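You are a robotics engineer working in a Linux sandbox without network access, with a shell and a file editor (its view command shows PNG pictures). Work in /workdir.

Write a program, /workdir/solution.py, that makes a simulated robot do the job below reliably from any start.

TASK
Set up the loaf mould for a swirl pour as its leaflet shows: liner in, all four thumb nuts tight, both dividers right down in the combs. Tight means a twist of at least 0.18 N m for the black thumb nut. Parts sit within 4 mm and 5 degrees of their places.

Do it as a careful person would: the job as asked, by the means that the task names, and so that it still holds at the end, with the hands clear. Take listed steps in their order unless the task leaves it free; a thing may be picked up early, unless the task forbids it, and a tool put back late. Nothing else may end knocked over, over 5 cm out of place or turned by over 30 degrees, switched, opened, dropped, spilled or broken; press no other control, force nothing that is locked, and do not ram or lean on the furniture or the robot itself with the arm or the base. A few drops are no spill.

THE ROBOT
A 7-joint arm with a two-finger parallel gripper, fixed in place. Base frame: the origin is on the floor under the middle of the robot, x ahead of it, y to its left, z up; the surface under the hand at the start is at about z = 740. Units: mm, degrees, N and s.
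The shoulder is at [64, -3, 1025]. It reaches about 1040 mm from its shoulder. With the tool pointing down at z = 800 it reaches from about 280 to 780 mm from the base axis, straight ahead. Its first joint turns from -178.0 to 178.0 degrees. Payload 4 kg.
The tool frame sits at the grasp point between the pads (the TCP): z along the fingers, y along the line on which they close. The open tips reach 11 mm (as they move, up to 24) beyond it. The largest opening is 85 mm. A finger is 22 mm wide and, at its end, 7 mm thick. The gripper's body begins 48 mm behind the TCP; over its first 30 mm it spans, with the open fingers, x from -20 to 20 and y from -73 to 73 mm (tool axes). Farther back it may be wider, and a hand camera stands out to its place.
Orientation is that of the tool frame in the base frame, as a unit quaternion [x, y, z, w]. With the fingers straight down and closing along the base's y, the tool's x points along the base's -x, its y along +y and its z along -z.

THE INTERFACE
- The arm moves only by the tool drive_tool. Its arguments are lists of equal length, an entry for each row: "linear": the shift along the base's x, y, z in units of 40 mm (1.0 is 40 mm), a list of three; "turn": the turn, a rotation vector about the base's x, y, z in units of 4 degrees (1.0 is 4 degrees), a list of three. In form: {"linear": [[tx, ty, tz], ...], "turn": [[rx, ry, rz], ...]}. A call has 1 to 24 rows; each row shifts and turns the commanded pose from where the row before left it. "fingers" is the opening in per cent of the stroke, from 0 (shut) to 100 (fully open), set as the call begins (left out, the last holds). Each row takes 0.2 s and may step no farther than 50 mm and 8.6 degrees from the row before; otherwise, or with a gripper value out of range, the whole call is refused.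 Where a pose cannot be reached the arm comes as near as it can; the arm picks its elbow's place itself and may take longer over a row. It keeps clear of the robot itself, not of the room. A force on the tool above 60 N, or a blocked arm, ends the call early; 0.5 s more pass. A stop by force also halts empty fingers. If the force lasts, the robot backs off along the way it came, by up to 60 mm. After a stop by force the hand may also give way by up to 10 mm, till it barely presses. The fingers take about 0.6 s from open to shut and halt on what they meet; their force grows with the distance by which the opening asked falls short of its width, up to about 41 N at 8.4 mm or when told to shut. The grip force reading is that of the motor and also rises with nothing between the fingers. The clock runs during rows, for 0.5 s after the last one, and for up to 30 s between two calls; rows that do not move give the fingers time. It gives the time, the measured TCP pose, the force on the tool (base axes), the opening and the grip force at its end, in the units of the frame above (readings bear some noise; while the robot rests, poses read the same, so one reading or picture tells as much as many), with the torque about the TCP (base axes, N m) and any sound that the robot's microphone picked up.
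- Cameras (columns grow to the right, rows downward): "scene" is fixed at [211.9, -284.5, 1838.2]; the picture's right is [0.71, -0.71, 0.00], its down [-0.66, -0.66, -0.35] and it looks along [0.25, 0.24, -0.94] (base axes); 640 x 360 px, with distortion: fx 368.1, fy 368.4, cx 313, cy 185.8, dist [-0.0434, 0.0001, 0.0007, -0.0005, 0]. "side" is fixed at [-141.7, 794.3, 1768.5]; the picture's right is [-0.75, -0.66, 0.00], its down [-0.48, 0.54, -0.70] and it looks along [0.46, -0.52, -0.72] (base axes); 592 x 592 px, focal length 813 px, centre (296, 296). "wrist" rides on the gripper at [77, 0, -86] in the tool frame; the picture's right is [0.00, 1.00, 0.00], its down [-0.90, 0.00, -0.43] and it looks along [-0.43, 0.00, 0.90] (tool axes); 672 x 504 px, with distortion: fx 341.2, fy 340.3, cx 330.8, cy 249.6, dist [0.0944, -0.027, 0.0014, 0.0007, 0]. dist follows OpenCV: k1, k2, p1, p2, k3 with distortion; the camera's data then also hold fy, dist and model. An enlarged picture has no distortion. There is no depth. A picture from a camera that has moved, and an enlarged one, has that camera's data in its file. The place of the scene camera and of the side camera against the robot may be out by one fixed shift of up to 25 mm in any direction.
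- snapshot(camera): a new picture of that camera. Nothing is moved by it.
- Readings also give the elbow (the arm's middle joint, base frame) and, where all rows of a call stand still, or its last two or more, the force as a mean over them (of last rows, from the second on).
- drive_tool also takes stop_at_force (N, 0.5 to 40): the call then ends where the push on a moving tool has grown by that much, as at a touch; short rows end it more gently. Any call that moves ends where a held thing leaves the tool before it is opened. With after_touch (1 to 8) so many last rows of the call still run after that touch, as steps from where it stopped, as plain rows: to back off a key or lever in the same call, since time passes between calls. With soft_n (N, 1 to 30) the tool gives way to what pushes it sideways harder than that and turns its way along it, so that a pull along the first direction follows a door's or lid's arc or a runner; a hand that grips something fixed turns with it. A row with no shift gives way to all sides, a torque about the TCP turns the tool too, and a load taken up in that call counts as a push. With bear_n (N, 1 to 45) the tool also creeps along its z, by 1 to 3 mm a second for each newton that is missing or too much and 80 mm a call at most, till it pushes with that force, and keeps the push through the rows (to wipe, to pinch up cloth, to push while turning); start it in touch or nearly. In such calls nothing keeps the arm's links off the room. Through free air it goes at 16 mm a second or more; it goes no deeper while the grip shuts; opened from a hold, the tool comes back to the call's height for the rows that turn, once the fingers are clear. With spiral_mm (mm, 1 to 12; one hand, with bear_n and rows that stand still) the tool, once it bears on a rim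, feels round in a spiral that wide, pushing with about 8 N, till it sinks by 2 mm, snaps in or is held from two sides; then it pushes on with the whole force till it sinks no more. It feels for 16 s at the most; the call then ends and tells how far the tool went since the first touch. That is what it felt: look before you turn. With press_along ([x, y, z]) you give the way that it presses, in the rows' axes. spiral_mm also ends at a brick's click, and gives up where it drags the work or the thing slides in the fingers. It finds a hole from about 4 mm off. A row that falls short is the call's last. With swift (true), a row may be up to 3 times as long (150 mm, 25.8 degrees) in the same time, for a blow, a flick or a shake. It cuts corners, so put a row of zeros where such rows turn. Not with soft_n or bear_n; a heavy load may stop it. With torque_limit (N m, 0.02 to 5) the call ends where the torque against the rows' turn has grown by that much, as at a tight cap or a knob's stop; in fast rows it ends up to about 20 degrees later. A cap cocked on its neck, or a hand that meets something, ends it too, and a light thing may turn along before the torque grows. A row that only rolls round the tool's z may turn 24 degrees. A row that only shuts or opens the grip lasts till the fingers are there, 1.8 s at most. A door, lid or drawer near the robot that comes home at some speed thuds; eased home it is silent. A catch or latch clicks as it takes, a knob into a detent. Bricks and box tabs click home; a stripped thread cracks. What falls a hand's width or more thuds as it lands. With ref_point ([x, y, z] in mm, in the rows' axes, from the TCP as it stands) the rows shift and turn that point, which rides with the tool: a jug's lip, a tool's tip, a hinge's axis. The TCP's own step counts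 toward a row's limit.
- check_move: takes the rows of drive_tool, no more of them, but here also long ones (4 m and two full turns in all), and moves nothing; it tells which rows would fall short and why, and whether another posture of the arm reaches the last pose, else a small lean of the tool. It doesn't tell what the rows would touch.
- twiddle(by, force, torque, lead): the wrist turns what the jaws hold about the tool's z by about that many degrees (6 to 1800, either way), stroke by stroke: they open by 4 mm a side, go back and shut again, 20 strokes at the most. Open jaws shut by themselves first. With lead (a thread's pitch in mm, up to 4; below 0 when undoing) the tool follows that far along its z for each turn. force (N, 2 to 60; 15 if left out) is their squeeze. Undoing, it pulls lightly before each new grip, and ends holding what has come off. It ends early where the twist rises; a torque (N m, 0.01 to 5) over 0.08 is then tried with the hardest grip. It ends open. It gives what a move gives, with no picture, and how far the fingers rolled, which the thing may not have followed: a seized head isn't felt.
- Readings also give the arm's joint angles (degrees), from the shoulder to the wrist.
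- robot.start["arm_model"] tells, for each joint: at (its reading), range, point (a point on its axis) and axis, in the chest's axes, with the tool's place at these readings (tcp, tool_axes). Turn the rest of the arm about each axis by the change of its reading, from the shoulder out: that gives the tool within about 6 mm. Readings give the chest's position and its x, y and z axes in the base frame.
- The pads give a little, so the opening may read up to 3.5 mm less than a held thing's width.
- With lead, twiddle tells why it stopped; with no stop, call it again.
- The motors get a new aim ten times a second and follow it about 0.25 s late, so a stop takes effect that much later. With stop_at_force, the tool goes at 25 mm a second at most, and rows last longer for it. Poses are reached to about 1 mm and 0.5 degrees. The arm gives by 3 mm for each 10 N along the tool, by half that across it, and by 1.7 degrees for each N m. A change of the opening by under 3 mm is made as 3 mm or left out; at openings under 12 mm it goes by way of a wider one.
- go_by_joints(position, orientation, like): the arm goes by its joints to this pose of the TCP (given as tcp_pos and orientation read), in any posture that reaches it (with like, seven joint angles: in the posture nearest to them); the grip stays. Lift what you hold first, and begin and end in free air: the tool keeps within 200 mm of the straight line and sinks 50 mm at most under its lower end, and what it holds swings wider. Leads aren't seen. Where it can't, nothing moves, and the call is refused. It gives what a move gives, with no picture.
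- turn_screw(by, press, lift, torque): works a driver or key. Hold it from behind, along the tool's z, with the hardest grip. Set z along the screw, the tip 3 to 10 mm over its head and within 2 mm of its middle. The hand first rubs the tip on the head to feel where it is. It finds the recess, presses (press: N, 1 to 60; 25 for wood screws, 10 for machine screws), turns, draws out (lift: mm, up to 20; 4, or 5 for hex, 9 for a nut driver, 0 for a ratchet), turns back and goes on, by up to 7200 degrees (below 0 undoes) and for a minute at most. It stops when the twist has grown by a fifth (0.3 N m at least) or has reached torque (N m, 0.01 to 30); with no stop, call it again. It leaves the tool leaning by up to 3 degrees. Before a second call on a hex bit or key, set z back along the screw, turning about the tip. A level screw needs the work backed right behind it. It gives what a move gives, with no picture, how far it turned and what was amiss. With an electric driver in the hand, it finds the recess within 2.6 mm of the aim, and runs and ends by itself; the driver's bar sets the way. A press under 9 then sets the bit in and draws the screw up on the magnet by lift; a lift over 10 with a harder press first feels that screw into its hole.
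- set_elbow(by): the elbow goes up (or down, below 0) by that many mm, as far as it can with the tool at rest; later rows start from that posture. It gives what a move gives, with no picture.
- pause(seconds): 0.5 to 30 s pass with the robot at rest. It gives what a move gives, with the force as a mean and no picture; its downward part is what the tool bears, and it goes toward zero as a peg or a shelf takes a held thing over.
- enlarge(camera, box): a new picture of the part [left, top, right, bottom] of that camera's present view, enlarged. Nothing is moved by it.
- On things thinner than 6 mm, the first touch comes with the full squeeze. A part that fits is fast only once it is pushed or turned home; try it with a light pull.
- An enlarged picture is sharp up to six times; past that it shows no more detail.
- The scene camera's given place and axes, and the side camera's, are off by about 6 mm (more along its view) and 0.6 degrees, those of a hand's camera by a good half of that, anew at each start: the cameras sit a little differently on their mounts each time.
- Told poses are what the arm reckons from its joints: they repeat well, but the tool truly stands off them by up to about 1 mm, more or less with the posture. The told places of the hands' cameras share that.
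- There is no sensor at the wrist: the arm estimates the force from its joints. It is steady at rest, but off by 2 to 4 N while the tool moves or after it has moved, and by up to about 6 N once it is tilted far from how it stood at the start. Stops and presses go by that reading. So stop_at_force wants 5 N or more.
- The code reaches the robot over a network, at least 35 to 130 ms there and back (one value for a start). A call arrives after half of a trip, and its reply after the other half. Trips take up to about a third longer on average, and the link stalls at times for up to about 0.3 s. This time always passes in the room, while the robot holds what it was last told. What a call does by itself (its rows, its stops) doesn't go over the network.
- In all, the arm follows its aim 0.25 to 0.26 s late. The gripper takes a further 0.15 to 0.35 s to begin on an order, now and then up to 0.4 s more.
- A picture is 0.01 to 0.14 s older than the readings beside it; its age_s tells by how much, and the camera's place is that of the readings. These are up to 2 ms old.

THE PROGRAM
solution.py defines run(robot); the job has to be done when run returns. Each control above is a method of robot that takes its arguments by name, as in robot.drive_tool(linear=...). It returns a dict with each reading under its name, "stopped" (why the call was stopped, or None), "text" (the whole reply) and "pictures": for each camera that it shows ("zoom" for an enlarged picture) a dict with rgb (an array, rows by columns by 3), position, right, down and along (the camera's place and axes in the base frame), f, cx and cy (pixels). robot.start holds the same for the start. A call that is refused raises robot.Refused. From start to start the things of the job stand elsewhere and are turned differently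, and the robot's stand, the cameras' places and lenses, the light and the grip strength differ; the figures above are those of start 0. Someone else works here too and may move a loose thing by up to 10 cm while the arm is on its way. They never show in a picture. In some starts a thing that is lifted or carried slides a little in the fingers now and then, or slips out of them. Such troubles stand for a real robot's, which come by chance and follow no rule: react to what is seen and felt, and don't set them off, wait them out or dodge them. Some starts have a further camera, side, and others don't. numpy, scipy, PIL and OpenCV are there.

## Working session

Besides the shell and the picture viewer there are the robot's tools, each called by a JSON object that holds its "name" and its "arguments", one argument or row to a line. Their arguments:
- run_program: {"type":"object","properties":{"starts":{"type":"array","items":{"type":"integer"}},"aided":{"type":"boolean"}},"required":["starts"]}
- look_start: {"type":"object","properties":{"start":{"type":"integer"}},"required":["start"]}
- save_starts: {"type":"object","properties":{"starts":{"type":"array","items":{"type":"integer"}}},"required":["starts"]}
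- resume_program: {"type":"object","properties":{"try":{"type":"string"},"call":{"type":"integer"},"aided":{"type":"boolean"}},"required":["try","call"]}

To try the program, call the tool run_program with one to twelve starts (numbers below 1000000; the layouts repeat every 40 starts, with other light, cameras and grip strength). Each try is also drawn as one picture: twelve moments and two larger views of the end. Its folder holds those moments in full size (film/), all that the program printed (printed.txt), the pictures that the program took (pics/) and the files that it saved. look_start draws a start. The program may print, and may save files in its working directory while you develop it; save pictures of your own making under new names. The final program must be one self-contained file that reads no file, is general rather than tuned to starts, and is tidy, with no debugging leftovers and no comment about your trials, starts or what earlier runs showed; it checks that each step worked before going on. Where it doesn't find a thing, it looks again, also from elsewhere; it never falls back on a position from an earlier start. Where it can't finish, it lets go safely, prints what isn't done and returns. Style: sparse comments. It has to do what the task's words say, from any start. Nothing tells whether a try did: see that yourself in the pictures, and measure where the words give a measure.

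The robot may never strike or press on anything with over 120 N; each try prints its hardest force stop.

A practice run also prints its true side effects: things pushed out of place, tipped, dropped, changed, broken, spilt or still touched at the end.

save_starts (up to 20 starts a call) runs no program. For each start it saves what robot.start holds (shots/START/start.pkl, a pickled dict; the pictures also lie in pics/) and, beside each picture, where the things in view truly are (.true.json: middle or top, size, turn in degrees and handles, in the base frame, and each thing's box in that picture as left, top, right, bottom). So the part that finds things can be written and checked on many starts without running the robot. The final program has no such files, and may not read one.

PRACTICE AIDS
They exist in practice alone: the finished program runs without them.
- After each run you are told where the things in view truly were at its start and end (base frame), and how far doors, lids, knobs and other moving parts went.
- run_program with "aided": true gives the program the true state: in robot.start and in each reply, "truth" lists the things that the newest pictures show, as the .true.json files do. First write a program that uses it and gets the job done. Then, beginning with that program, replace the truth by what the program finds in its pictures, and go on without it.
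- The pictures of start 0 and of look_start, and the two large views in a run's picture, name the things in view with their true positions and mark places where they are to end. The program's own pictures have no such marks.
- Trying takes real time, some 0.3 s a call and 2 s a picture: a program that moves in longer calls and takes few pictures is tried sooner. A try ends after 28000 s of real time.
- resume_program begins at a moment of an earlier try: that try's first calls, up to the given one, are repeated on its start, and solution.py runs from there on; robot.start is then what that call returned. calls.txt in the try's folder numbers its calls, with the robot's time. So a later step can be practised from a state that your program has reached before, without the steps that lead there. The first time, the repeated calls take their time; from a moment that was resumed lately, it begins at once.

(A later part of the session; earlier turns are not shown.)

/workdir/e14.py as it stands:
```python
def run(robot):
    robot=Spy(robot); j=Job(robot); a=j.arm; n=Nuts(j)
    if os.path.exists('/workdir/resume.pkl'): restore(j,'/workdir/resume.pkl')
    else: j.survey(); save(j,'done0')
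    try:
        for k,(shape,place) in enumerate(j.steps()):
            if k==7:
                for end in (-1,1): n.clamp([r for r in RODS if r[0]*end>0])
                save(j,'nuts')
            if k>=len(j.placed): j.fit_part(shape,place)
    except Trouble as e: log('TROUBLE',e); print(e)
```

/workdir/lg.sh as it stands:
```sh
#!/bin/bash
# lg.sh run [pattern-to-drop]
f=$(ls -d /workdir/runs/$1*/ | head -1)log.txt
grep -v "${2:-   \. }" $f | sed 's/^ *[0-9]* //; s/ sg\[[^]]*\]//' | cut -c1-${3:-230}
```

```bash
cd /workdir && ./lg.sh 026_start29 NOTHING 210 | sed -n '/SAVE done1/,$p' | grep -v go_by | head -48;  ./lg.sh 026_start29 | head -12
```

```text
#52 SAVE done1 52
#58   cand long wall 0.68 [565.48 353.61 828.41 y-6.85 t0.07] sh1.00/1.00/163
#58   cand long wall 0.45 [546.79 258.72 828.52 y-6.92 t0.06] sh0.48/0.38/174
#58   cand long wall 0.43 [537.70 164.89 827.66 y173.14 t0.00] sh0.31/0.15/140
#58   cand long wall 0.42 [733.08 140.12 828.04 y88.43 t0.01] sh0.52/0.36/105
#58   cand long wall 0.35 [540.74 211.51 828.24 y-6.99 t0.06] sh0.41/0.24/149
#60    . drive 1 [-0.94 -0.01 -7.2 ] {} t 97.1 p 609.4 348.0 903.3 F 0.2 -0.6 0.3 M -0.09 0.09 0.02 g 85.2 0.1 j 32 54 -1 47 1 78 -40
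#62 hover long wall [565.65 353.44 828.47 y-6.84 t0.07] sh0.92/0.71/76
#63    . drive 2 [  0.79   0.02 -40.15] {'fingers': 28.235294117647058} t 99.8 p 610.2 347.9 862.8 F -0.9 -1.0 1.5 M 0.05 -0.12 -0.02 g 24.0 0.0 j 32 56 -1 50 1 74 -40
#64    . drive 1 [ -0.11   0.02 -29.95] {'stop_at_force': 10} t 101.5 p 609.7 347.8 832.7 F -0.2 -0.5 -0.5 M -0.15 -0.05 -0.02 g 24.0 0.2 j 32 57 -1 53 1 69 -40
#65    . drive 1 [0 0 0] {'fingers': 0.0} t 102.7 p 609.5 347.6 832.3 F -1.3 -0.1 -0.1 M -0.17 -0.23 -0.05 g 12.0 25.2 j 32 57 -1 53 1 69 -40
#66    . drive 4 [ 0.  0. 30.] {} t 104.1 p 609.8 348.5 863.3 F -0.2 -2.1 -1.8 M 0.14 -0.03 -0.04 g 12.0 24.9 j 32 56 -1 51 1 73 -40
#66 SAVE held1 66
#67    . drive 19 [ -94.65 -474.74   13.82] {} t 108.4 p 515.1 -126.7 876.3 F -1.0 -0.1 0.1 M -0.15 -0.04 -0.03 g 12.0 24.5 j -3 33 20 96 -13 54 -62
#69 size long wall grip [-45.01  -0.22  -4.2 ][-0.   -0.12 -0.01] 0.89/0.72/38 base [554.58 -81.22 760.71 y90.32 t0.00] sh0.77/0.80/94
#70    . drive 2 [  0.42  -0.03 -28.26] {} t 110.6 p 515.4 -126.0 848.6 F -2.1 -1.0 0.4 M 0.0 -0.36 -0.02 g 12.0 24.7 j -3 35 19 98 -15 48 -61
#72 size long wall grip [-44.56  -0.06  -3.99][ 0.   -0.97 -0.02] 0.86/0.74/36 base [554.68 -80.71 760.58 y90.26 t0.01] sh0.76/0.82/80
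#72 REL [ 0.38  0.4  14.34][ 0.28 -0.9   0.15]
#73    . drive 1 [-0.5   0.32 -3.04] {} t 112.8 p 514.9 -125.8 844.9 F -0.1 -1.2 -1.2 M -0.02 -0.07 0.09 g 12.0 24.8 j -4 36 18 98 -15 49 -60
#74    . drive 4 [  0.2    0.12 -13.84] {'stop_at_force': 8} t 114.4 p 515.1 -125.6 835.7 F -1.1 -0.4 1.9 M -0.06 -0.01 0.04 g 12.0 24.9 j -5 37 18 99 -16 47 -59 stopped in row 4: the force on the tool changed 
#74 height 2.8973579476961504
#75    . drive 20 [0. 0. 0.] {'bear_n': 18, 'press_along': [0, 0, -1]} t 119.0 p 515.4 -125.6 835.7 F -4.7 0.8 15.2 M -0.05 -0.05 0.0 g 12.0 24.6 j -5 37 18 99 -16 47 -59
#75 height push 2.8339473682096923
#76    . drive 2 [ 0.    0.   25.17] {} t 120.0 p 514.8 -125.8 853.4 F -0.4 -0.8 -1.1 M -0.14 0.08 -0.15 g 12.0 24.8 j -4 35 19 98 -15 50 -60
#78 size long wall grip [-44.28   0.    -3.87][ 0.   -1.23 -0.05] 0.83/0.61/36 base [554.72 -80.93 760.68 y90.29 t0.00] sh0.73/0.75/83
#79    . drive 1 [-0.14  0.13 -6.66] {} t 122.0 p 515.2 -126.0 846.4 F -1.1 -0.9 -1.4 M 0.01 -0.17 0.01 g 12.0 24.8 j -4 36 18 97 -16 50 -60
#81 size long wall grip [-44.07   0.04  -3.81][ 0.   -1.86 -0.1 ] 0.92/0.88/36 base [554.74 -80.68 760.70 y90.27 t0.00] sh0.78/0.86/79
#81 REL [ 0.62  0.43 14.29][-0.4  -0.57 -0.43]
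#82    . drive 1 [-0.12  0.59 -2.73] {} t 124.0 p 514.9 -124.9 844.3 F -2.4 -0.4 -2.1 M -0.14 -0.41 0.0 g 12.0 24.5 j -5 36 18 98 -16 49 -59
#83    . drive 4 [  0.18  -0.11 -14.13] {'stop_at_force': 8} t 125.6 p 515.3 -124.9 835.7 F -1.2 -0.3 1.1 M -0.2 -0.06 -0.05 g 12.0 24.6 j -5 37 18 98 -16 48 -59 stopped in row 4: the force on the tool changed 
#83 height 3.4049124031628395
#84    . drive 20 [0. 0. 0.] {'bear_n': 18, 'press_along': [0, 0, -1]} t 130.3 p 515.5 -125.1 835.6 F -2.9 1.0 15.1 M -0.04 0.12 -0.04 g 12.0 24.4 j -5 37 18 98 -17 48 -59
#84 height push 3.3669954302769156
#85    . drive 2 [ 0.    0.   24.63] {} t 131.3 p 515.1 -125.3 851.6 F -0.6 -1.1 -2.0 M -0.05 0.03 -0.07 g 12.0 24.2 j -5 35 18 98 -16 50 -59
#87 size long wall grip [-44.42   0.02  -3.73][ 0.   -1.89 -0.09] 0.92/0.88/36 base [554.48 -80.79 760.80 y90.27 t0.00] sh0.78/0.86/82
#88    . drive 1 [ 0.13 -0.54 -5.38] {} t 133.3 p 515.0 -125.8 846.2 F 0.1 -1.1 -0.6 M -0.15 0.09 0.02 g 12.0 25.1 j -5 36 18 98 -16 50 -59
#90 size long wall grip [-44.39   0.03  -3.64][ 0.   -1.95 -0.1 ] 0.89/0.75/36 base [554.90 -80.65 760.67 y90.24 t0.00] sh0.77/0.86/78
#90 REL [ 0.01 -0.09 13.98][0.01 0.16 0.09]
#91    . drive 1 [ 0.02  0.01 -1.85] {} t 135.3 p 515.0 -125.5 844.3 F -0.3 -2.1 -0.7 M 0.03 0.06 0.01 g 12.0 24.7 j -5 36 18 98 -16 49 -59
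#92    . drive 4 [  0.02  -0.39 -14.45] {'stop_at_force': 8} t 136.9 p 515.0 -125.8 835.3 F -2.6 -1.5 0.0 M 0.02 -0.22 0.01 g 12.0 24.6 j -5 37 18 98 -17 48 -58 stopped in row 4: the force on the tool changed b
#92 height 3.5071043771761623
#93    . drive 20 [0. 0. 0.] {'bear_n': 18, 'press_along': [0, 0, -1]} t 141.5 p 515.9 -126.0 835.4 F -5.4 0.6 19.9 M 0.02 0.25 0.07 g 12.0 24.9 j -5 37 18 98 -17 48 -58
#93 height push 3.607037949983166
#94    . drive 2 [ 0.    0.   24.39] {} t 142.4 p 515.0 -125.8 851.1 F -1.9 0.4 -2.4 M -0.2 -0.24 -0.1 g 12.0 25.1 j -5 35 18 98 -16 50 -59
#96 size long wall grip [-44.65   0.02  -3.57][ 0.   -2.13 -0.09] 0.89/0.86/36 base [554.64 -80.89 760.61 y90.25 t0.01] sh0.79/0.83/81
#97    . drive 1 [ 0.32 -0.2  -4.83] {} t 144.4 p 514.7 -125.8 845.8 F -2.1 0.9 -1.0 M -0.43 -0.2 -0.05 g 12.0 25.0 j -5 36 18 98 -16 49 -59
#99 size long wall grip [-44.64   0.03  -3.51][ 0.   -2.13 -0.09] 0.92/0.88/36 base [554.90 -80.74 760.69 y90.27 t0.00] sh0.80/0.87/79
#99 REL [ 0.06 -0.12 14.39][ 0.14 -0.29  0.03]
#25 cal [ 2.56 -2.93 -4.46][-0.23 -0.21  0.06] [554.55 -80.68 760.61 y90.35 t0.17] 1.0
#25 SAVE done0 25
#31   cand long wall 0.77 [559.49 303.76 828.83 y-6.87 t0.03] sh1.00/1.00/172
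#31   cand long wall 0.71 [565.53 353.37 828.90 y-6.86 t0.08] sh0.99/0.96/162
#31   cand long wall 0.45 [547.06 258.75 828.91 y-7.07 t0.07] sh0.47/0.35/174
#31   cand long wall 0.43 [537.65 164.80 827.81 y173.11 t0.02] sh0.29/0.15/140
#31   cand long wall 0.43 [732.99 140.01 828.13 y88.44 t0.04] sh0.52/0.36/105
#35 hover long wall [559.91 303.76 828.89 y-6.83 t0.06] sh0.96/0.86/76
#39 SAVE held0 39
#42 size long wall grip [-44.69   0.18  -4.26][ 0.    0.32 -0.03] 1.00/1.00/37 base [554.76 -80.80 760.57 y90.33 t0.01] sh1.00/1.00/84
#45 size long wall grip [-44.68   0.15  -4.18][ 0.    0.02 -0.05] 1.00/1.00/37 base [554.62 -80.51 760.65 y90.34 t0.01] sh1.00/1.00/76
#45 REL [ 0.4   0.03 14.44][ 0.08 -0.02 -0.09]
```

```bash
cd /workdir && ./lg.sh 026_start25 NOTHING 210 | sed -n '/SAVE done6/,$p' | grep -v go_by | head -40
```

```text
#190 SAVE done6 190
#196   cand comb 0.82 [604.32 -447.34 763.24 y-0.65 t0.27] sh0.76/0.73/319
#196   cand comb 0.27 [665.83 -388.85 765.15 y87.19 t0.00] sh0.17/0.20/184
#196   cand comb 0.26 [553.08 -503.32 764.70 y97.94 t0.04] sh0.16/0.24/360
#196   cand comb 0.26 [653.10 -503.64 764.76 y-98.23 t0.06] sh0.13/0.24/306
#196   cand comb 0.24 [517.55 -230.36 764.98 y169.78 t0.01] sh0.39/0.31/18
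#198    . drive 2 [ -0.4   -0.18 -65.61] {} t 289.0 p 603.8 -461.9 844.3 F -2.0 -1.7 1.5 M 0.18 -0.25 0.07 g 84.7 0.1 j -44 62 0 42 -8 69 45
#200 hover comb [605.17 -446.57 763.28 y-0.55 t0.33] sh0.97/0.96/180
#201    . drive 2 [  1.26   1.1  -48.95] {'fingers': 77.64705882352942} t 291.6 p 604.8 -460.6 795.4 F -1.6 -1.4 0.4 M 0.11 -0.19 0.11 g 66.1 0.0 j -43 64 0 46 -8 63 46
#202    . drive 1 [  0.26  -0.2  -20.95] {'stop_at_force': 10} t 293.0 p 605.1 -461.4 774.4 F -2.1 -0.1 1.1 M -0.11 -0.29 0.2 g 66.1 0.1 j -44 66 0 46 -8 61 46
#203    . drive 1 [0 0 0] {'fingers': 0.0} t 294.7 p 605.0 -461.4 774.6 F -3.1 -1.7 -0.3 M 0.12 -0.44 0.14 g 50.8 25.0 j -43 66 0 46 -8 61 46
#204    . drive 4 [ 0.  0. 30.] {} t 296.0 p 605.0 -461.7 804.7 F -1.5 -1.2 -1.3 M 0.14 -0.22 -0.1 g 50.8 25.0 j -43 64 0 45 -7 64 45
#204 SAVE held6 204
#205    . drive 16 [-93.3  461.03 111.33] {} t 297.4 p 602.4 -446.4 910.8 F -3.0 -1.2 0.0 M 0.15 -0.42 -0.03 g 40.2 0.0 j -43 56 0 42 -7 75 43 stopped in row 4: the held thing left the tool; the commande
#207 size comb grip [ -2.73  14.55 -10.81][-0.2   9.95  0.05] 0.11/0.06/84 base [513.00 -121.88 758.34 y90.36 t0.01] sh0.72/0.67/64
#208    . drive 24 [-69.35 344.66 -18.63] {} t 304.2 p 532.6 -100.6 891.8 F -1.0 -2.1 1.1 M 0.27 -0.2 0.06 g 0.0 14.1 j -14 27 0 103 -4 40 17
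#209    . drive 7 [-19.68  99.48  -5.26] {} t 306.2 p 513.1 -0.9 885.9 F -2.8 -0.6 0.4 M 0.17 -0.5 0.03 g 0.0 13.7 j 0 24 1 109 -1 37 2
#211 size comb grip [ -4.21  14.57 -10.54][-0.21  9.94  0.09] 0.14/0.14/81 base [512.60 -122.26 758.72 y90.44 t0.03] sh0.75/0.78/143
#211 REL [-0.53  0.41 32.74][ 0.23  0.37 -0.19]
#212    . drive 1 [ 0.51 -0.35 -0.66] {} t 308.2 p 513.7 -1.9 885.9 F -1.1 -3.7 0.0 M 0.58 -0.18 0.09 g 0.0 14.0 j 0 24 1 110 -1 36 2
#213    . drive 9 [  0.12   0.45 -34.86] {'stop_at_force': 8} t 310.7 p 513.1 -1.1 857.8 F -0.3 -1.8 1.4 M 0.22 -0.09 0.25 g 0.0 15.5 j 0 27 1 111 -1 32 2 stopped in row 9: the force on the tool changed by as m
#213 height 4.711648131654968
#214    . drive 20 [0. 0. 0.] {'bear_n': 18, 'press_along': [0, 0, -1]} t 315.2 p 514.0 -1.2 857.4 F -4.4 -1.9 18.2 M 0.24 0.14 0.22 g 0.0 15.3 j 0 27 1 111 -1 32 2
#214 height push 4.301574549852646
#215    . drive 3 [ 0.   0.  43.7] {} t 316.4 p 513.2 -1.1 892.6 F -1.7 -0.2 -0.5 M -0.01 -0.38 -0.06 g 0.0 13.9 j 0 24 1 109 -1 38 2
#217 size comb grip [ -4.45  14.48 -10.5 ][-0.21  9.94  0.01] 0.10/0.07/79 base [513.00 -122.27 758.52 y90.34 t0.03] sh0.65/0.75/153
#218    . drive 1 [ 1.37 -0.07 -5.68] {} t 318.5 p 515.1 -1.6 887.0 F -2.3 -0.2 -0.5 M 0.05 -0.48 0.14 g 0.0 14.5 j 0 24 0 109 -2 37 3
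#220 size comb grip [ -5.18  14.64 -10.3 ][-0.22  9.8   0.18] 0.13/0.12/78 base [513.00 -122.17 758.45 y90.25 t0.03] sh0.64/0.74/144
#220 REL [-0.6  -0.44 34.66][0.27 0.04 0.43]
#221    . drive 1 [ 0.48  0.46 -2.59] {} t 320.6 p 515.6 -1.3 884.2 F -1.7 -1.1 0.9 M 0.11 -0.3 0.16 g 0.0 13.1 j 0 25 1 109 -1 36 1
#222    . drive 9 [ -0.03  -0.04 -33.59] {'stop_at_force': 8} t 323.2 p 515.9 -1.5 857.9 F -1.5 -0.5 1.2 M 0.03 -0.19 0.11 g 0.0 14.2 j 0 28 0 111 -2 32 2 stopped in row 9: the force on the tool changed by as m
#222 height 5.35096657336743
#223    . drive 20 [0. 0. 0.] {'bear_n': 18, 'press_along': [0, 0, -1]} t 327.7 p 516.8 -1.4 857.4 F -4.6 -0.7 17.9 M 0.07 0.1 0.09 g 0.0 15.2 j 0 28 0 111 -2 32 2
#223 height push 4.848821236164667
#224    . drive 3 [ 0.    0.   43.15] {} t 328.9 p 515.5 -1.1 891.4 F 0.4 -2.3 0.7 M 0.37 0.08 -0.11 g 0.0 13.8 j 0 24 1 108 -1 38 2
#226 size comb grip [ -5.4   14.54 -10.36][-0.22 10.    0.09] 0.15/0.17/78 base [513.20 -122.37 758.55 y89.95 t0.02] sh0.52/0.56/153
#227    . drive 1 [ 1.38 -0.17 -4.45] {} t 330.9 p 516.4 -0.8 886.7 F -0.4 -0.3 1.5 M 0.09 -0.11 0.01 g 0.0 14.6 j 0 25 1 109 -1 37 1
#229 size comb grip [ -6.19  14.82 -10.11][-0.23  9.79  0.39] 0.19/0.24/78 base [513.15 -122.06 758.62 y89.91 t0.02] sh0.55/0.61/147
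#229 REL [-1.05  0.45 34.19][-0.27 -0.1   0.48]
#230    . drive 1 [ 0.95 -0.54 -2.27] {} t 333.0 p 517.7 -1.5 885.0 F -2.1 -1.5 0.7 M 0.19 -0.34 0.04 g 0.0 13.8 j 0 25 1 109 -2 36 1
```

```bash
cd /workdir && ls && wc -l src/*.py dev.py e14.py && cat src/a_geom.py src/b_shapes.py
```

```text
__pycache__
cal.py
dev.py
e1.py
e10.py
e11.py
e12.py
e13.py
e14.py
e2.py
e3.py
e4.py
e5.py
e6.py
e7.py
e8.py
e9.py
geo1.py
ld.py
lg.sh
mk.sh
mont.py
pics
plot.py
runs
shots
solution.py
src
start0
t1.py
t2.py
t3.py
t4.py
t5.py
t6.py
tru.py
v
vt.py
xlib.py
   93 src/a_geom.py
  123 src/b_shapes.py
  265 src/c_vision.py
  114 src/d_arm.py
  212 src/e_job.py
  266 src/f_nuts.py
   44 dev.py
   11 e14.py
 1128 total
import cv2
import numpy as np
from numpy.lib.stride_tricks import sliding_window_view
from scipy.ndimage import gaussian_filter1d
from scipy.spatial.transform import Rotation


# ---------------------------------------------------------------- frames (mm, degrees)

SAME = np.eye(4)


def frame(p=(0, 0, 0), turn=(0, 0, 0)):
    T = np.eye(4)
    T[:3, :3] = cv2.Rodrigues(np.radians(np.asarray(turn, float)))[0]
    T[:3, 3] = p
    return T


def shift(x, y, z):
    return frame((x, y, z))


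def rx(a):
    return frame(turn=(a, 0, 0))


def ry(a):
    return frame(turn=(0, a, 0))


def rz(a):
    return frame(turn=(0, 0, a))


def inv(T):
    out = np.eye(4)
    out[:3, :3] = T[:3, :3].T
    out[:3, 3] = -T[:3, :3].T @ T[:3, 3]
    return out


def apply(T, points):
    return np.asarray(points, float) @ T[:3, :3].T + T[:3, 3]


def turn_of(T):
    return np.degrees(Rotation.from_matrix(T[:3, :3]).as_rotvec())


def yaw_of(T):
    return np.degrees(np.arctan2(T[1, 0] - T[0, 1], T[0, 0] + T[1, 1]))


def tilt_of(T):
    return np.degrees(np.arccos(np.clip(T[2, 2], -1, 1)))


def wrap(a):
    return (a + 180) % 360 - 180


def norm(v):
    return np.linalg.norm(v, axis=-1)


def unit(v):
    return v / np.maximum(norm(v), 1e-9)[..., None]


def at(T, p):
    out = T.copy()
    out[:3, 3] = p
    return out


def level(T, z):
    return shift(*T[:2, 3], z) @ rz(yaw_of(T))


def box(x, y, z):
    return np.sort(np.array([x, y, z], float), axis=1).T


def clearance(ours, theirs):
    """At least how far two solids (pose, boxes) are apart."""
    def across_faces(T, a, b):
        middle, half = apply(T, a.mean(1))[:, None], ((a[:, 1] - a[:, 0]) / 2 @ abs(T[:3, :3]).T)[:, None]
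        return np.maximum(b[:, 0] - middle - half, middle - half - b[:, 1]).max(2)

    T = inv(theirs[0]) @ ours[0]
    return np.maximum(across_faces(T, ours[1], theirs[1]), across_faces(inv(T), theirs[1], ours[1]).T).min()


# ---------------------------------------------------------------- the parts
# A part's frame lies in the middle of its top face, x along its length, z up.

def rectangle(x0, x1, y0, y1):
    return [(x0, y0), (x1, y0), (x1, y1), (x0, y1)]


def ring(radius, sides=12, x=0.0):
    angles = np.arange(sides) * 2 * np.pi / sides
    return [(x + radius * np.cos(a), radius * np.sin(a)) for a in angles]


class Shape:
    """Outlines run with the part on their left; it outshines its surroundings in one of its colour mixes."""

    def __init__(self, name, mixes, outlines, boxes, size, bevel=0.0, levels=(0,)):
        self.name, self.mixes, self.outlines, self.size = name, np.float32(mixes), outlines, size
        self.boxes, self.bevel = np.array(boxes), bevel
        points, along, edge = [], [], []
        for corners in [np.c_[np.array(o, float), np.full(len(o), z)] for o in outlines for z in levels]:
            for a, b in zip(corners, np.roll(corners, -1, 0)):
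                count = max(1, int(1.8 * np.sqrt(norm(b - a))))
                number = edge[-1] + 1 if edge else 0
                for k in range(count):
                    points.append(a + (b - a) * (k + 1) / (count + 1))
                    along.append(unit(b - a))
                    edge.append(number)
        self.points, self.along, self.edge = np.array(points), np.array(along), np.array(edge)
        self.out = np.cross(self.along, (0, 0, 1))
        self.points -= bevel * (self.out + np.where(self.points[:, 2:] < 0, (0, 0, -1), (0, 0, 1)))

    def facing(self, eye):
        return True

    def with_foot(self):
        """The same upright slab with its lower edges too, against any background."""
        return Shape(self.name, ANY, self.outlines, self.boxes, self.size, self.bevel, (0, -self.size[2]))


class Nut:
    """A twelve-sided knob on a round boss: its rims, and the lines down its flanks that make the silhouette."""

    name, size, bevel = 'thumb nut', (28, 28, 15), 0.0

    def __init__(self):
        self.mixes = np.float32(ANY)
        self.boxes = np.array([box((-x, x), (-y, y), z) for radius, z in ((13.6, (0, -10)), (7, (-10, -15)))
                               for x, y in ring(radius, 32)[1:8]])
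        marks = []
        for edge, (radius, sides, z, face) in enumerate(((14, 12, 0, 1), (14, 12, -10, -1), (7, 16, -15, -1),
                                                         (3.4, 12, 0, 1), (3.4, 12, -15, -1))):
            corners = np.c_[ring(radius, sides), np.full(sides, z)]
            for a, b in zip(corners, np.roll(corners, -1, 0)):
                out = np.cross(unit(b - a), (0, 0, 1))
                faces = (out if radius > 5 else (0, 0, face), (0, 0, face))
                marks += [(edge, a + (b - a) * u, unit(b - a), out, faces) for u in ((.25, .75) if radius > 10 else (.5,))]
        for edge, radius, sides, levels in ((5, 14, 12, (-1.5, -5, -8.5)), (6, 7, 16, (-11.5, -13.5))):
            for out in np.c_[ring(1, sides), np.zeros(sides)]:
                faces = [apply(rz(s * 180 / sides), out) for s in (-1, 1)]
                marks += [(edge, radius * out + (0, 0, z), (0, 0, 1), out, faces) for z in levels]
        self.edge, self.points, self.along, self.out, self.faces = (np.array(m) for m in zip(*marks))

    def facing(self, eye):
        sight = unit(eye - self.points)
        lit = (self.faces * sight[:, None]).sum(2)
        return np.where(self.edge < 5, lit.max(1) > 0.08, (lit.prod(1) < 0) & (abs(sight[:, 2]) < 0.9))


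ANY = [(0.7, 0.7, 0.7), (-0.7, -0.7, -0.7), (1.5, 0, -1.5), (-1.5, 0, 1.5)]
PINE = [(2, 0, -1), (0, 0.8, 0.8)]
TABLE_Z = 740.0
WALL_Y, DADO_X, WALL_TOP = 39.5, 123.65, 69.0
ROD_X, ROD_Y, ROD_TOP = 135.0, 58.0, 97.0
RODS = [(sx * ROD_X, sy * ROD_Y) for sx in (-1, 1) for sy in (-1, 1)]

BASE = Shape('base', [(2, 0, -1)],
             [rectangle(-165, 165, -75, 75), rectangle(-145.8, 145.8, 33, 46)[::-1],
              rectangle(-145.8, 145.8, -46, -33)[::-1]],
             [box((-165, 165), (-75, 75), (-20, 0))]
             + [box((x - 4, x + 4), (y - 4, y + 4), (0, ROD_TOP)) for x, y in RODS],
             (330, 150, 20))
LONG = Shape('long wall', PINE,
             [[(-145, -6), (145, -6), (145, 6), (130.3, 6), (130.3, 2), (117, 2), (117, 6),
               (-117, 6), (-117, 2), (-130.3, 2), (-130.3, 6), (-145, 6)]],
             [box((-145, 145), (-6, 2), (-77, 0)), box((-117, 117), (2, 6), (-77, 0)),
              box((130.3, 145), (2, 6), (-77, 0)), box((-145, -130.3), (2, 6), (-77, 0))],
             (290, 12, 77), 0.2)
SHORT = Shape('short wall', PINE, [rectangle(-37, 37, -6, 6)],
              [box((-37, 37), (-6, 6), (-69, 0))], (74, 12, 69), 0.3)
LINER = Shape('liner', [(0.5, -0.5, 1.3)],
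              [rectangle(-122.5, 122.5, -38.5, 38.5), rectangle(-113.3, 113.3, -29.3, 29.3)[::-1]],
              [box((-122.5, 122.5), (-38.5, 38.5), (-3, 0)), box((-116.5, 116.5), (-32.5, 32.5), (-73, 0))],
              (245, 77, 73))
COMB = Shape('comb', [(2, -1, -1)],
             [[(72, 11), (-72, 11), (-72, -11), (-26, -11), (-26, -40), (-11.9, -40), (-11.9, -22.5),
               (-8.1, -22.5), (-8.1, -40), (8.1, -40), (8.1, -22.5), (11.9, -22.5), (11.9, -40),
               (26, -40), (26, -11), (72, -11)], ring(4, x=-ROD_Y)[::-1], ring(4, x=ROD_Y)[::-1]],
             [box((-72, 72), (-11, 11), (-14, 0)), box((-26, 26), (-40, -11), (-8, 0))],
             (144, 51, 14))
DIVIDER = Shape('divider', [(0.3, 0.5, 0.7)], [rectangle(-111.5, 111.5, -1.5, 1.5)],
                [box((-111.5, 111.5), (-1.5, 1.5), (-100, 0))], (223, 3, 100))
NUT = Nut()
BOARD = Shape('fittings board', [(2, 0, -2)], [rectangle(-160, 160, -125, 125)],
              [box((-160, 160), (-125, 125), (-11, 0))], (320, 250, 11), 0.5)
SLAB = np.array([box((-2000, 2000), (-2000, 2000), (-1000, 0))])
CAMERA_AND_WRIST = np.array([box((35, 105), (-45, 45), (-125, -72)), box((-55, 55), (-55, 55), (-360, -150))])


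def tip_reach(gap):
    return 24.2 - 0.94 * (57.15 - np.sqrt(57.15 ** 2 - (gap / 2 - 5) ** 2))


def hand_boxes(gap):
    h, tip = gap / 2, tip_reach(gap)
    boxes = [box((-20, 20), (-45, 45), (-80, -48)), box((-38, 38), (-45, 45), (-150, -72))]
    for s in (-1, 1):
        boxes += [box((-11, 11), (s * h, s * (h + 7.5)), (tip - 40, tip)),
                  box((-11, 11), (s * h, s * (h + 14)), (tip - 45, tip - 18)),
                  box((-14, 14), (s * h, s * (h + 30)), (tip - 65, tip - 38)),
                  box((-20, 20), (s * min(h + 4, 14), s * (h + 22)), (-75, tip - 46))]
    return np.array(boxes)
```

```bash
cd /workdir && cat src/c_vision.py
```

```text
# ---------------------------------------------------------------- seeing

MOUNT = shift(76.85, 0, -86.35) @ ry(-25.51) @ rz(90)
ROUNDING = 0.5


def told_pose(picture):
    T = frame(picture['position'])
    axes = np.c_[picture['right'], picture['down'], picture['along']]
    T[:3, :3] = Rotation.from_matrix(axes).as_matrix()
    return T


def hidden(points, eye, solids):
    """Which points lie behind any of the solids (pose, boxes, margin) as seen from the eye."""
    out = np.zeros(len(points), bool)
    for T, boxes, margin in solids:
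        origin = apply(inv(T), eye)
        ray = (apply(inv(T), points) - origin)[:, None]
        ray = np.where(abs(ray) < 1e-9, 1e-9, ray)
        a, b = (boxes[:, 0] - margin - origin) / ray, (boxes[:, 1] + margin - origin) / ray
        enter, leave = np.minimum(a, b).max(2), np.maximum(a, b).min(2)
        out |= ((enter < leave) & (enter < 1) & (leave > 0)).any(1)
    return out


class View:
    """A picture of the hand camera; `mend` is the camera's true pose against its told one."""

    def __init__(self, picture, gap, mend):
        self.rgb = np.asarray(picture['rgb'])
        self.told = told_pose(picture)
        self.hand = self.told @ inv(MOUNT)
        self.cam = self.told @ mend
        self.f = np.array([picture['f'], picture.get('fy', picture['f'])])
        self.centre = np.array([picture['cx'], picture['cy']]) - 0.5
        self.dist = np.asarray(picture.get('dist', np.zeros(5)), float)
        self.gap = gap

    def colours(self, pixels):
        flat = pixels.reshape(len(pixels), -1, 2).astype(np.float32)
        rgb = cv2.remap(self.rgb.astype(np.float32), flat, None, cv2.INTER_LINEAR, borderMode=cv2.BORDER_REPLICATE)
        return rgb.reshape(*pixels.shape[:-1], 3)

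    def project(self, points, cam=None):
        q = apply(inv(self.cam if cam is None else cam), points)
        z = np.maximum(q[..., 2], 1e-3)
        x, y = q[..., 0] / z, q[..., 1] / z
        k1, k2, p1, p2, k3 = self.dist
        r2 = np.minimum(x * x + y * y, 2)
        g = 1 + r2 * (k1 + r2 * (k2 + r2 * k3))
        return np.stack([x * g + 2 * p1 * x * y + p2 * (r2 + 2 * x * x),
                         y * g + p1 * (r2 + 2 * y * y) + 2 * p2 * x * y], -1) * self.f + self.centre

    def inside(self, pixels, border):
        return ((pixels >= border) & (pixels <= np.array(self.rgb.shape[1::-1]) - 1 - border)).all(-1)

    def hand_mask(self, margin=1.5):
        mask = np.zeros(self.rgb.shape[:2], np.uint8)
        for lo, hi in hand_boxes(self.gap):
            steps = np.linspace(lo - margin, hi + margin, 5).T
            points = apply(self.hand, np.stack(np.meshgrid(*steps), -1).reshape(-1, 3))
            ahead = apply(inv(self.cam), points)[:, 2] > 10
            if ahead.sum() > 2:
                cv2.fillConvexPoly(mask, cv2.convexHull(self.project(points[ahead]).astype(np.int32)), 1)
        return mask

    def thrown_on(self, grid, margin):
        """The colours at a grid of points, and where neither the hand nor the picture's rim is within the margin."""
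        pixel = self.project(grid).astype(np.float32)
        free = cv2.remap(1 - self.hand_mask(), pixel, None, cv2.INTER_NEAREST)
        return self.colours(pixel), cv2.erode(free, np.ones((margin, margin)))

    def outline(self, shape, T, solids):
        """Which of the shape's points show, their pixels, and the way their edges run there."""
        points, eye = apply(T, shape.points), self.cam[:3, 3]
        pixel = self.project(points)
        tangent = unit(self.project(apply(T, shape.points + 0.3 * shape.along)) - pixel)
        seen = self.inside(pixel, 4) & shape.facing(apply(inv(T), eye))
        seen[seen] = ~hidden(points[seen], eye, solids + [(T, shape.boxes, -0.3 - shape.bevel)])
        return seen, pixel, tangent

    def edges(self, shape, T, width, solids):
        """Seeks the shape's outline within `width` px of where T puts it."""
        seen, pixel, tangent = self.outline(shape, T, solids + [(self.hand, hand_boxes(self.gap), 1.5)])
        normal = tangent[:, ::-1] * (1, -1)
        per_mm = ((self.project(apply(T, shape.points + 0.3 * shape.out)) - pixel) * normal).sum(1) / 0.3
        normal *= (np.where(per_mm < 0, -1, 1) * np.hypot(1, ROUNDING * per_mm))[:, None]
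        steps = np.arange(-width - 2.5, width + 2.6, 0.25)
        grid = (pixel[:, None, None] + steps[:, None, None] * normal[:, None, None]
                + np.arange(-1.5, 2)[:, None] * tangent[:, None, None])
        profile = self.colours(grid).mean(2) @ shape.mixes.T
        fall = (-4 * gaussian_filter1d(profile, 2.5, axis=1, order=1)).max(2)
        peak = (fall >= np.roll(fall, 1, 1)) & (fall > np.roll(fall, -1, 1)) & (abs(steps) <= width) & (fall > 5)
        worth = np.where(peak, np.sqrt(np.clip(fall, 0, 40)) * np.exp(-0.5 * (steps / width) ** 2), 0)
        best, row = np.clip(worth.argmax(1), 1, len(steps) - 2), np.arange(len(pixel))
        a, b, c = (fall[row, best + k] for k in (-1, 0, 1))
        offset = steps[best] + 0.125 * (a - c) / np.minimum(a - 2 * b + c, -1e-6)
        return seen, seen & peak.any(1), pixel + normal * offset[:, None], unit(normal) / norm(normal)[:, None]


def solve(misfit, x, mean, sigma, scale):
    """Robust Gauss-Newton steps on pixel misfits under a Gaussian prior."""
    for _ in range(4):
        r = misfit(x)
        J = np.stack([(misfit(x + 0.01 * e) - r) / 0.01 for e in np.eye(len(x))], 1)
        weight = 1 / (1 + (r / scale) ** 2) ** 2 / max(scale, 0.5) ** 2
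        H = J.T @ (J * weight[:, None]) + np.diag(1 / sigma ** 2)
        x = x - np.linalg.solve(H, J.T @ (weight * r) + (x - mean) / sigma ** 2)
    return x, np.sqrt(np.diag(np.linalg.inv(H)))


class Fit:
    """Pose T of a rigid group of (shape, relative pose), fitted to its edges in some views."""

    def __init__(self, group, T, views, sigma, solids=(), widths=(6, 3, 2, 1.5)):
        sigma, x = np.array(sigma, float), np.zeros(6)
        for width in widths:
            now, self.marks, seen, met = T @ frame(x[:3], x[3:]), [], [], []
            for i, (shape, rel) in enumerate(group):
                others = list(solids) + [(now @ r, s.boxes, -0.2) for k, (s, r) in enumerate(group) if k != i]
                for view in views:
                    visible, found, pixel, normal = view.edges(shape, now @ rel, width, others)
                    self.marks.append((view, apply(rel, shape.points[found]), pixel[found], normal[found]))
                    seen += list(shape.edge[visible] + 100 * i)
                    met += list(shape.edge[found] + 100 * i)

            def misfit(x):
                pose = T @ frame(x[:3], x[3:])
                return np.concatenate([((view.project(apply(pose, points)) - pixel) * normal).sum(1)
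                                       for view, points, pixel, normal in self.marks])

            x, self.sigma = solve(misfit, x, np.zeros(6), sigma, width / 2.5)
        self.T = T @ frame(x[:3], x[3:])
        hit = np.array(met, int)[abs(misfit(x)) < 0.8]
        self.seen, self.share = len(seen), len(hit) / max(len(seen), 1)
        self.by_edge = np.mean([np.mean(hit == e) * len(hit) / seen.count(e) for e in set(seen)]) if len(hit) else 0.0


def level_grid(z, centre, radius, cell):
    steps = np.arange(-radius, radius, cell)
    return np.stack(np.meshgrid(centre[0] + steps, centre[1] + steps, [z]), -1)[:, :, 0]


def flat_slopes(views, mix, grid):
    """Edge directions of the views, thrown onto a level grid and averaged."""
    total, count = np.zeros(grid.shape[:2] + (2,), np.float32), np.zeros(grid.shape[:2], np.float32)
    for view in views:
        rgb, valid = view.thrown_on(grid, 5)
        slope = np.stack(np.gradient(cv2.GaussianBlur(rgb @ mix, (0, 0), 0.9))[::-1], -1)
        total += slope / (norm(slope) + 8)[..., None] * valid[..., None]
        count += valid
    return total / np.maximum(count, 1)[..., None]


def dark_spots(views, centre, radius):
    """Places on the table where at least two views show a dark spot of a nut's size, the clearest first."""
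    grid = level_grid(TABLE_Z + 17, centre, radius, 2)
    least, count = np.full(grid.shape[:2], 9.0), np.zeros(grid.shape[:2])
    for view in views:
        rgb, valid = view.thrown_on(grid, 17)
        light = np.log(cv2.GaussianBlur(rgb.max(2), (0, 0), 2) + 10)
        around = np.sort([np.roll(light, np.rint(step).astype(int), (0, 1)) for step in ring(12.5)], 0)[1]
        least = np.where(valid, np.minimum(least, around - cv2.GaussianBlur(light, (0, 0), 2)), least)
        count += valid
    least = cv2.GaussianBlur(np.where((count > 1) & (norm(grid[..., :2] - centre) < radius - 26), least, 0), (0, 0), 1.5)
    peaks = (least == cv2.dilate(least, np.ones((15, 15)))) & (least > 0.25)
    DBG[:] = [least, np.sort(-least[peaks])]
    return list(grid[peaks][np.argsort(-least[peaks])])


def search(shape, views, z, centre, radius, yaws, count=4, cell=1.5):
    """The best few level poses of the shape with its top at z, as (score, pose)."""
    half = int(norm(shape.points).max() / cell) + 2
    grid = level_grid(z, centre, radius + half * cell, cell)
    slopes = flat_slopes(views, shape.mixes[0], grid)
    size = len(slopes) - 2 * half
    along_x, along_y = slopes[..., 0].copy(), slopes[..., 1].copy()
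    best, best_yaw = np.full((size, size), -1.0), np.zeros((size, size))
    for yaw in yaws:
        cells = np.rint(apply(rz(yaw), shape.points)[:, :2] / cell).astype(int) + half
        outward = apply(rz(yaw), shape.out)
        score = np.zeros((size, size), np.float32)
        for edge in range(shape.edge[-1] + 1):
            members = np.flatnonzero(shape.edge == edge)
            across = cv2.addWeighted(along_x, -outward[members[0], 0], along_y, -outward[members[0], 1], 0)
            for i, j in cells[members]:
                score += across[j:j + size, i:i + size]
        best_yaw[score > best] = yaw
        best = np.maximum(best, score)
    found = []
    for _ in range(count):
        j, i = np.unravel_index(best.argmax(), best.shape)
        pose = frame(grid[j + half, i + half]) @ rz(best_yaw[j, i])
        found.append((best[j, i] / len(shape.points), pose))
        local = apply(inv(pose), grid[half:half + size, half:half + size])
        best[(abs(local[..., 0]) < shape.size[0] * 0.6) & (abs(local[..., 1]) < max(shape.size[1] * 0.6, 12))] = -1
    return found


def edge_windows(view, point, reach):
    """Sharp edges round a point in eight directions, as a window for each pixel: every second one within `reach`."""
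    half = int(norm(view.project(point + 22 * view.cam[:3, 0]) - view.project(point))) + 2 * reach
    corner = np.rint(view.project(point)) - half
    patch = view.colours(corner + np.stack(np.meshgrid(*[np.arange(2 * half)] * 2), -1))
    down, right = np.gradient(cv2.GaussianBlur(patch, (0, 0), 0.9), axis=(0, 1))
    full = np.hypot(norm(down), norm(right)) + 1e-3
    sharp = np.maximum(full - cv2.GaussianBlur(full, (0, 0), 2.5), 0)
    maps = [(norm(down * np.cos(a) - right * np.sin(a)) / full) ** 6 * sharp / (sharp + 3)
            for a in np.arange(8) * np.pi / 8]
    maps = np.array([cv2.GaussianBlur(cv2.dilate(m, np.ones((3, 3))), (0, 0), 1.2) for m in maps])
    return sliding_window_view(maps, (2 * reach + 1,) * 2, (1, 2))[..., ::2, ::2], corner + reach


def search_nut(views, point, spread):
    """The fit of a nut that lies any way up with its middle within `spread` of the point."""
    shifts = np.stack(np.meshgrid(*[np.arange(-s, s + 0.1, 0.7) for s in spread]), -1).reshape(-1, 3)
    tables = []
    for view in views:
        moves = np.rint((view.project(point + shifts) - view.project(point)) / 2).astype(int)
        reach = abs(moves).max()
        tables.append((view, moves + reach, *edge_windows(view, point, 2 * reach)))
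    found = []
    for tilt in np.arange(0, 181, 10):
        for yaw in np.linspace(0, 360, 1 + int(44 * np.sin(np.radians(tilt))), endpoint=False):
            T = frame(point) @ rz(yaw) @ ry(tilt) @ shift(0, 0, 6)
            score = np.zeros(len(shifts))
            for view, moves, windows, corner in tables:
                seen, pixel, tangent = view.outline(NUT, T, [])
                i, j = np.rint(pixel[seen] - corner).astype(int).T
                way = np.rint(np.arctan2(*tangent[seen].T[::-1]) * 8 / np.pi).astype(int) % 8
                score += (windows[way, j, i].sum(0) - 0.2 * len(way))[moves[:, 1], moves[:, 0]]
            found.append((score.max(), frame(shifts[score.argmax()]) @ T))
    best = []
    for _, T in sorted(found, key=lambda f: -f[0]):
        if len(best) < 4 and all(T[:3, 2] @ other[:3, 2] < 0.9 for other in best):
            best.append(T)
    fits = [Fit([(NUT, SAME)], T @ rz(spin), views, (1.5, 1.5, 1.5, 5, 5, 8), widths=(5, 3, 2, 2))
            for T in best for spin in (0, 10, 20)]
    DBG[:] = fits
    return max(fits, key=lambda fit: fit.seen * (fit.share - 0.5))
DBG = []


def calibrate(views, base):
    """The camera's mounting error and the base's pose, from views of the bare base."""
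    x = np.zeros(12)
    sigma = np.array([20, 20, 20, 0.1, 0.1, 5, 4, 4, 5, 0.5, 0.5, 0.5])
    for width in (14, 8, 4, 2, 1.5):
        marks, seen = [], 0
        for view in views:
            view.cam = view.told @ frame(x[6:9], x[9:])
            visible, found, pixel, normal = view.edges(BASE, base @ frame(x[:3], x[3:6]), width, [])
            marks.append((view, BASE.points[found], pixel[found], normal[found]))
            seen += visible.sum()

        def misfit(x):
            pose, mend = base @ frame(x[:3], x[3:6]), frame(x[6:9], x[9:])
            return np.concatenate([((view.project(apply(pose, points), view.told @ mend) - pixel) * normal).sum(1)
                                   for view, points, pixel, normal in marks])

        x, _ = solve(misfit, x, np.zeros(12), sigma, width / 2.5)
    return frame(x[6:9], x[9:]), base @ frame(x[:3], x[3:6]), (abs(misfit(x)) < 0.8).sum() / max(seen, 1)
```

```bash
cd /workdir && cat src/d_arm.py
```

```text
# ---------------------------------------------------------------- moving

class Trouble(Exception):
    pass


def pointing_down(p, yaw, pitch=0.0):
    return frame(p) @ rz(yaw) @ rx(180) @ ry(pitch)


def slant(hand):
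    return 180 - tilt_of(hand)


class Arm:
    def __init__(self, robot):
        self.robot = robot
        model = robot.start['arm_model']
        joints = np.array(model['point'])
        self.shoulder = np.array(robot.start['chest position']) + (*joints[0, :2], joints[1, 2])
        self.upper, self.fore = norm(joints[3] - joints[1]), norm(joints[5] - joints[3])
        self.wrist = norm(model['tcp'] - joints[5])
        self.mend, self.bias = np.eye(4), np.zeros(3)
        self.take(robot.start)
        self.lens = View(robot.snapshot(camera='wrist')['pictures']['wrist'], self.gap, self.mend)

    def take(self, reply):
        self.reply, self.stopped, self.resting = reply, reply['stopped'], False
        self.pose = frame(reply['tcp_pos'] + self.bias)
        self.pose[:3, :3] = Rotation.from_quat(reply['orientation']).as_matrix()
        self.gap, self.force = reply['finger_gap'], np.array(reply['wrist_force'])

    def pause(self, seconds=0.5):
        self.take(self.robot.pause(seconds=seconds))
        self.resting = True

    def look(self, point=None):
        """A picture from the hand; with a point, enlarged to about 4 px a millimetre there."""
        if not self.resting:
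            self.pause()
        if point is None:
            picture = self.robot.snapshot(camera='wrist')['pictures']['wrist']
        else:
            camera, full = self.pose @ MOUNT @ self.mend, np.array(self.lens.rgb.shape[1::-1])
            half = full / 2 * min(self.lens.f[0] / 4 / apply(inv(camera), point)[2], 0.9)
            middle = np.clip(self.lens.project(point, camera), half, full - half)
            part = np.r_[middle - half, middle + half].astype(int).tolist()
            picture = self.robot.enlarge(camera='wrist', box=part)['pictures']['zoom']
        view = View(picture, self.gap, self.mend)
        self.pose, self.bias = view.hand, view.hand[:3, 3] - self.reply['tcp_pos']
        return view

    def posture(self, T):
        """Joint angles with the elbow on top, or None out of reach."""
        d = apply(T, (0, 0, -self.wrist)) - self.shoulder
        length, a, b = norm(d), self.upper, self.fore
        if not abs(a - b) < length < a + b:
            return None
        j1 = np.degrees(np.arctan2(d[1], d[0]))
        j2 = np.degrees(np.arccos(d[2] / length) - np.arccos((a * a + length ** 2 - b * b) / (2 * a * length)))
        j4 = np.degrees(np.arccos((length ** 2 - a * a - b * b) / (2 * a * b)))
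        R = inv(rz(j1) @ ry(j2 + j4)) @ T
        j5, j7 = -np.degrees(np.arctan2(R[1, 2], R[0, 2])), 180 - np.degrees(np.arctan2(R[2, 1], -R[2, 0]))
        return np.array([j1, j2, 0, j4, j5, tilt_of(R), wrap(j7)])

    def reaches(self, T):
        j = self.posture(T)
        return j is not None and 24 < j[3] < 138 and abs(j[4]) < 100 and 14 < j[5] < 112 and abs(j[6]) < 168

    def drawn_in(self, T):
        """T, or the nearest pose toward the shoulder that the stretched arm still reaches."""
        d = apply(T, (0, 0, -self.wrist)) - self.shoulder
        room = np.sqrt(max((self.upper + self.fore - 18) ** 2 - d[2] ** 2, 0))
        return shift(*(-unit(d[:2]) * max(norm(d[:2]) - room, 0)), 0) @ T

    def heading(self, T):
        j = self.posture(self.drawn_in(T))
        return j[0] + j[4] * np.cos(np.radians(j[5])) + j[6]

    def rows(self, poses, **options):
        for first in range(0, len(poses), 24):
            steps = list(zip([self.pose] + poses[first:first + 23], poses[first:first + 24]))
            self.take(self.robot.drive_tool(linear=[((b - a)[:3, 3] / 40).tolist() for a, b in steps],
                                            turn=[(turn_of(b @ inv(a)) / 4).tolist() for a, b in steps], **options))
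            if self.stopped:
                return

    def line(self, a, b, step):
        spin = self.heading(b) - self.heading(a)
        rest = turn_of(rz(-spin) @ b @ inv(a))
        count = int(max(norm((b - a)[:3, 3]) / step, (abs(spin) + norm(rest)) / 8)) + 1
        return [at(rz(spin * u) @ frame(turn=rest * u) @ a, (a + (b - a) * u)[:3, 3])
                for u in np.arange(1, count + 1) / count]

    def go(self, *waypoints, step=40.0, **options):
        poses = [self.pose]
        for T in waypoints:
            poses += self.line(poses[-1], T, step)
        self.rows(poses[1:], **options)

    def swing(self, T):
        """A free move by the joints, which also brings the elbow back on top."""
        try:
            self.take(self.robot.go_by_joints(position=T[:3, 3].tolist(), like=self.posture(T).tolist(),
                                              orientation=Rotation.from_matrix(T[:3, :3]).as_quat().tolist()))
        except self.robot.Refused as e:
            log('REFUSED', e)
            self.go(T)

    def open_to(self, gap):
        self.take(self.robot.drive_tool(linear=[[0, 0, 0]], turn=[[0, 0, 0]],
                                        fingers=float(np.clip(gap / 0.85, 0, 100))))
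```

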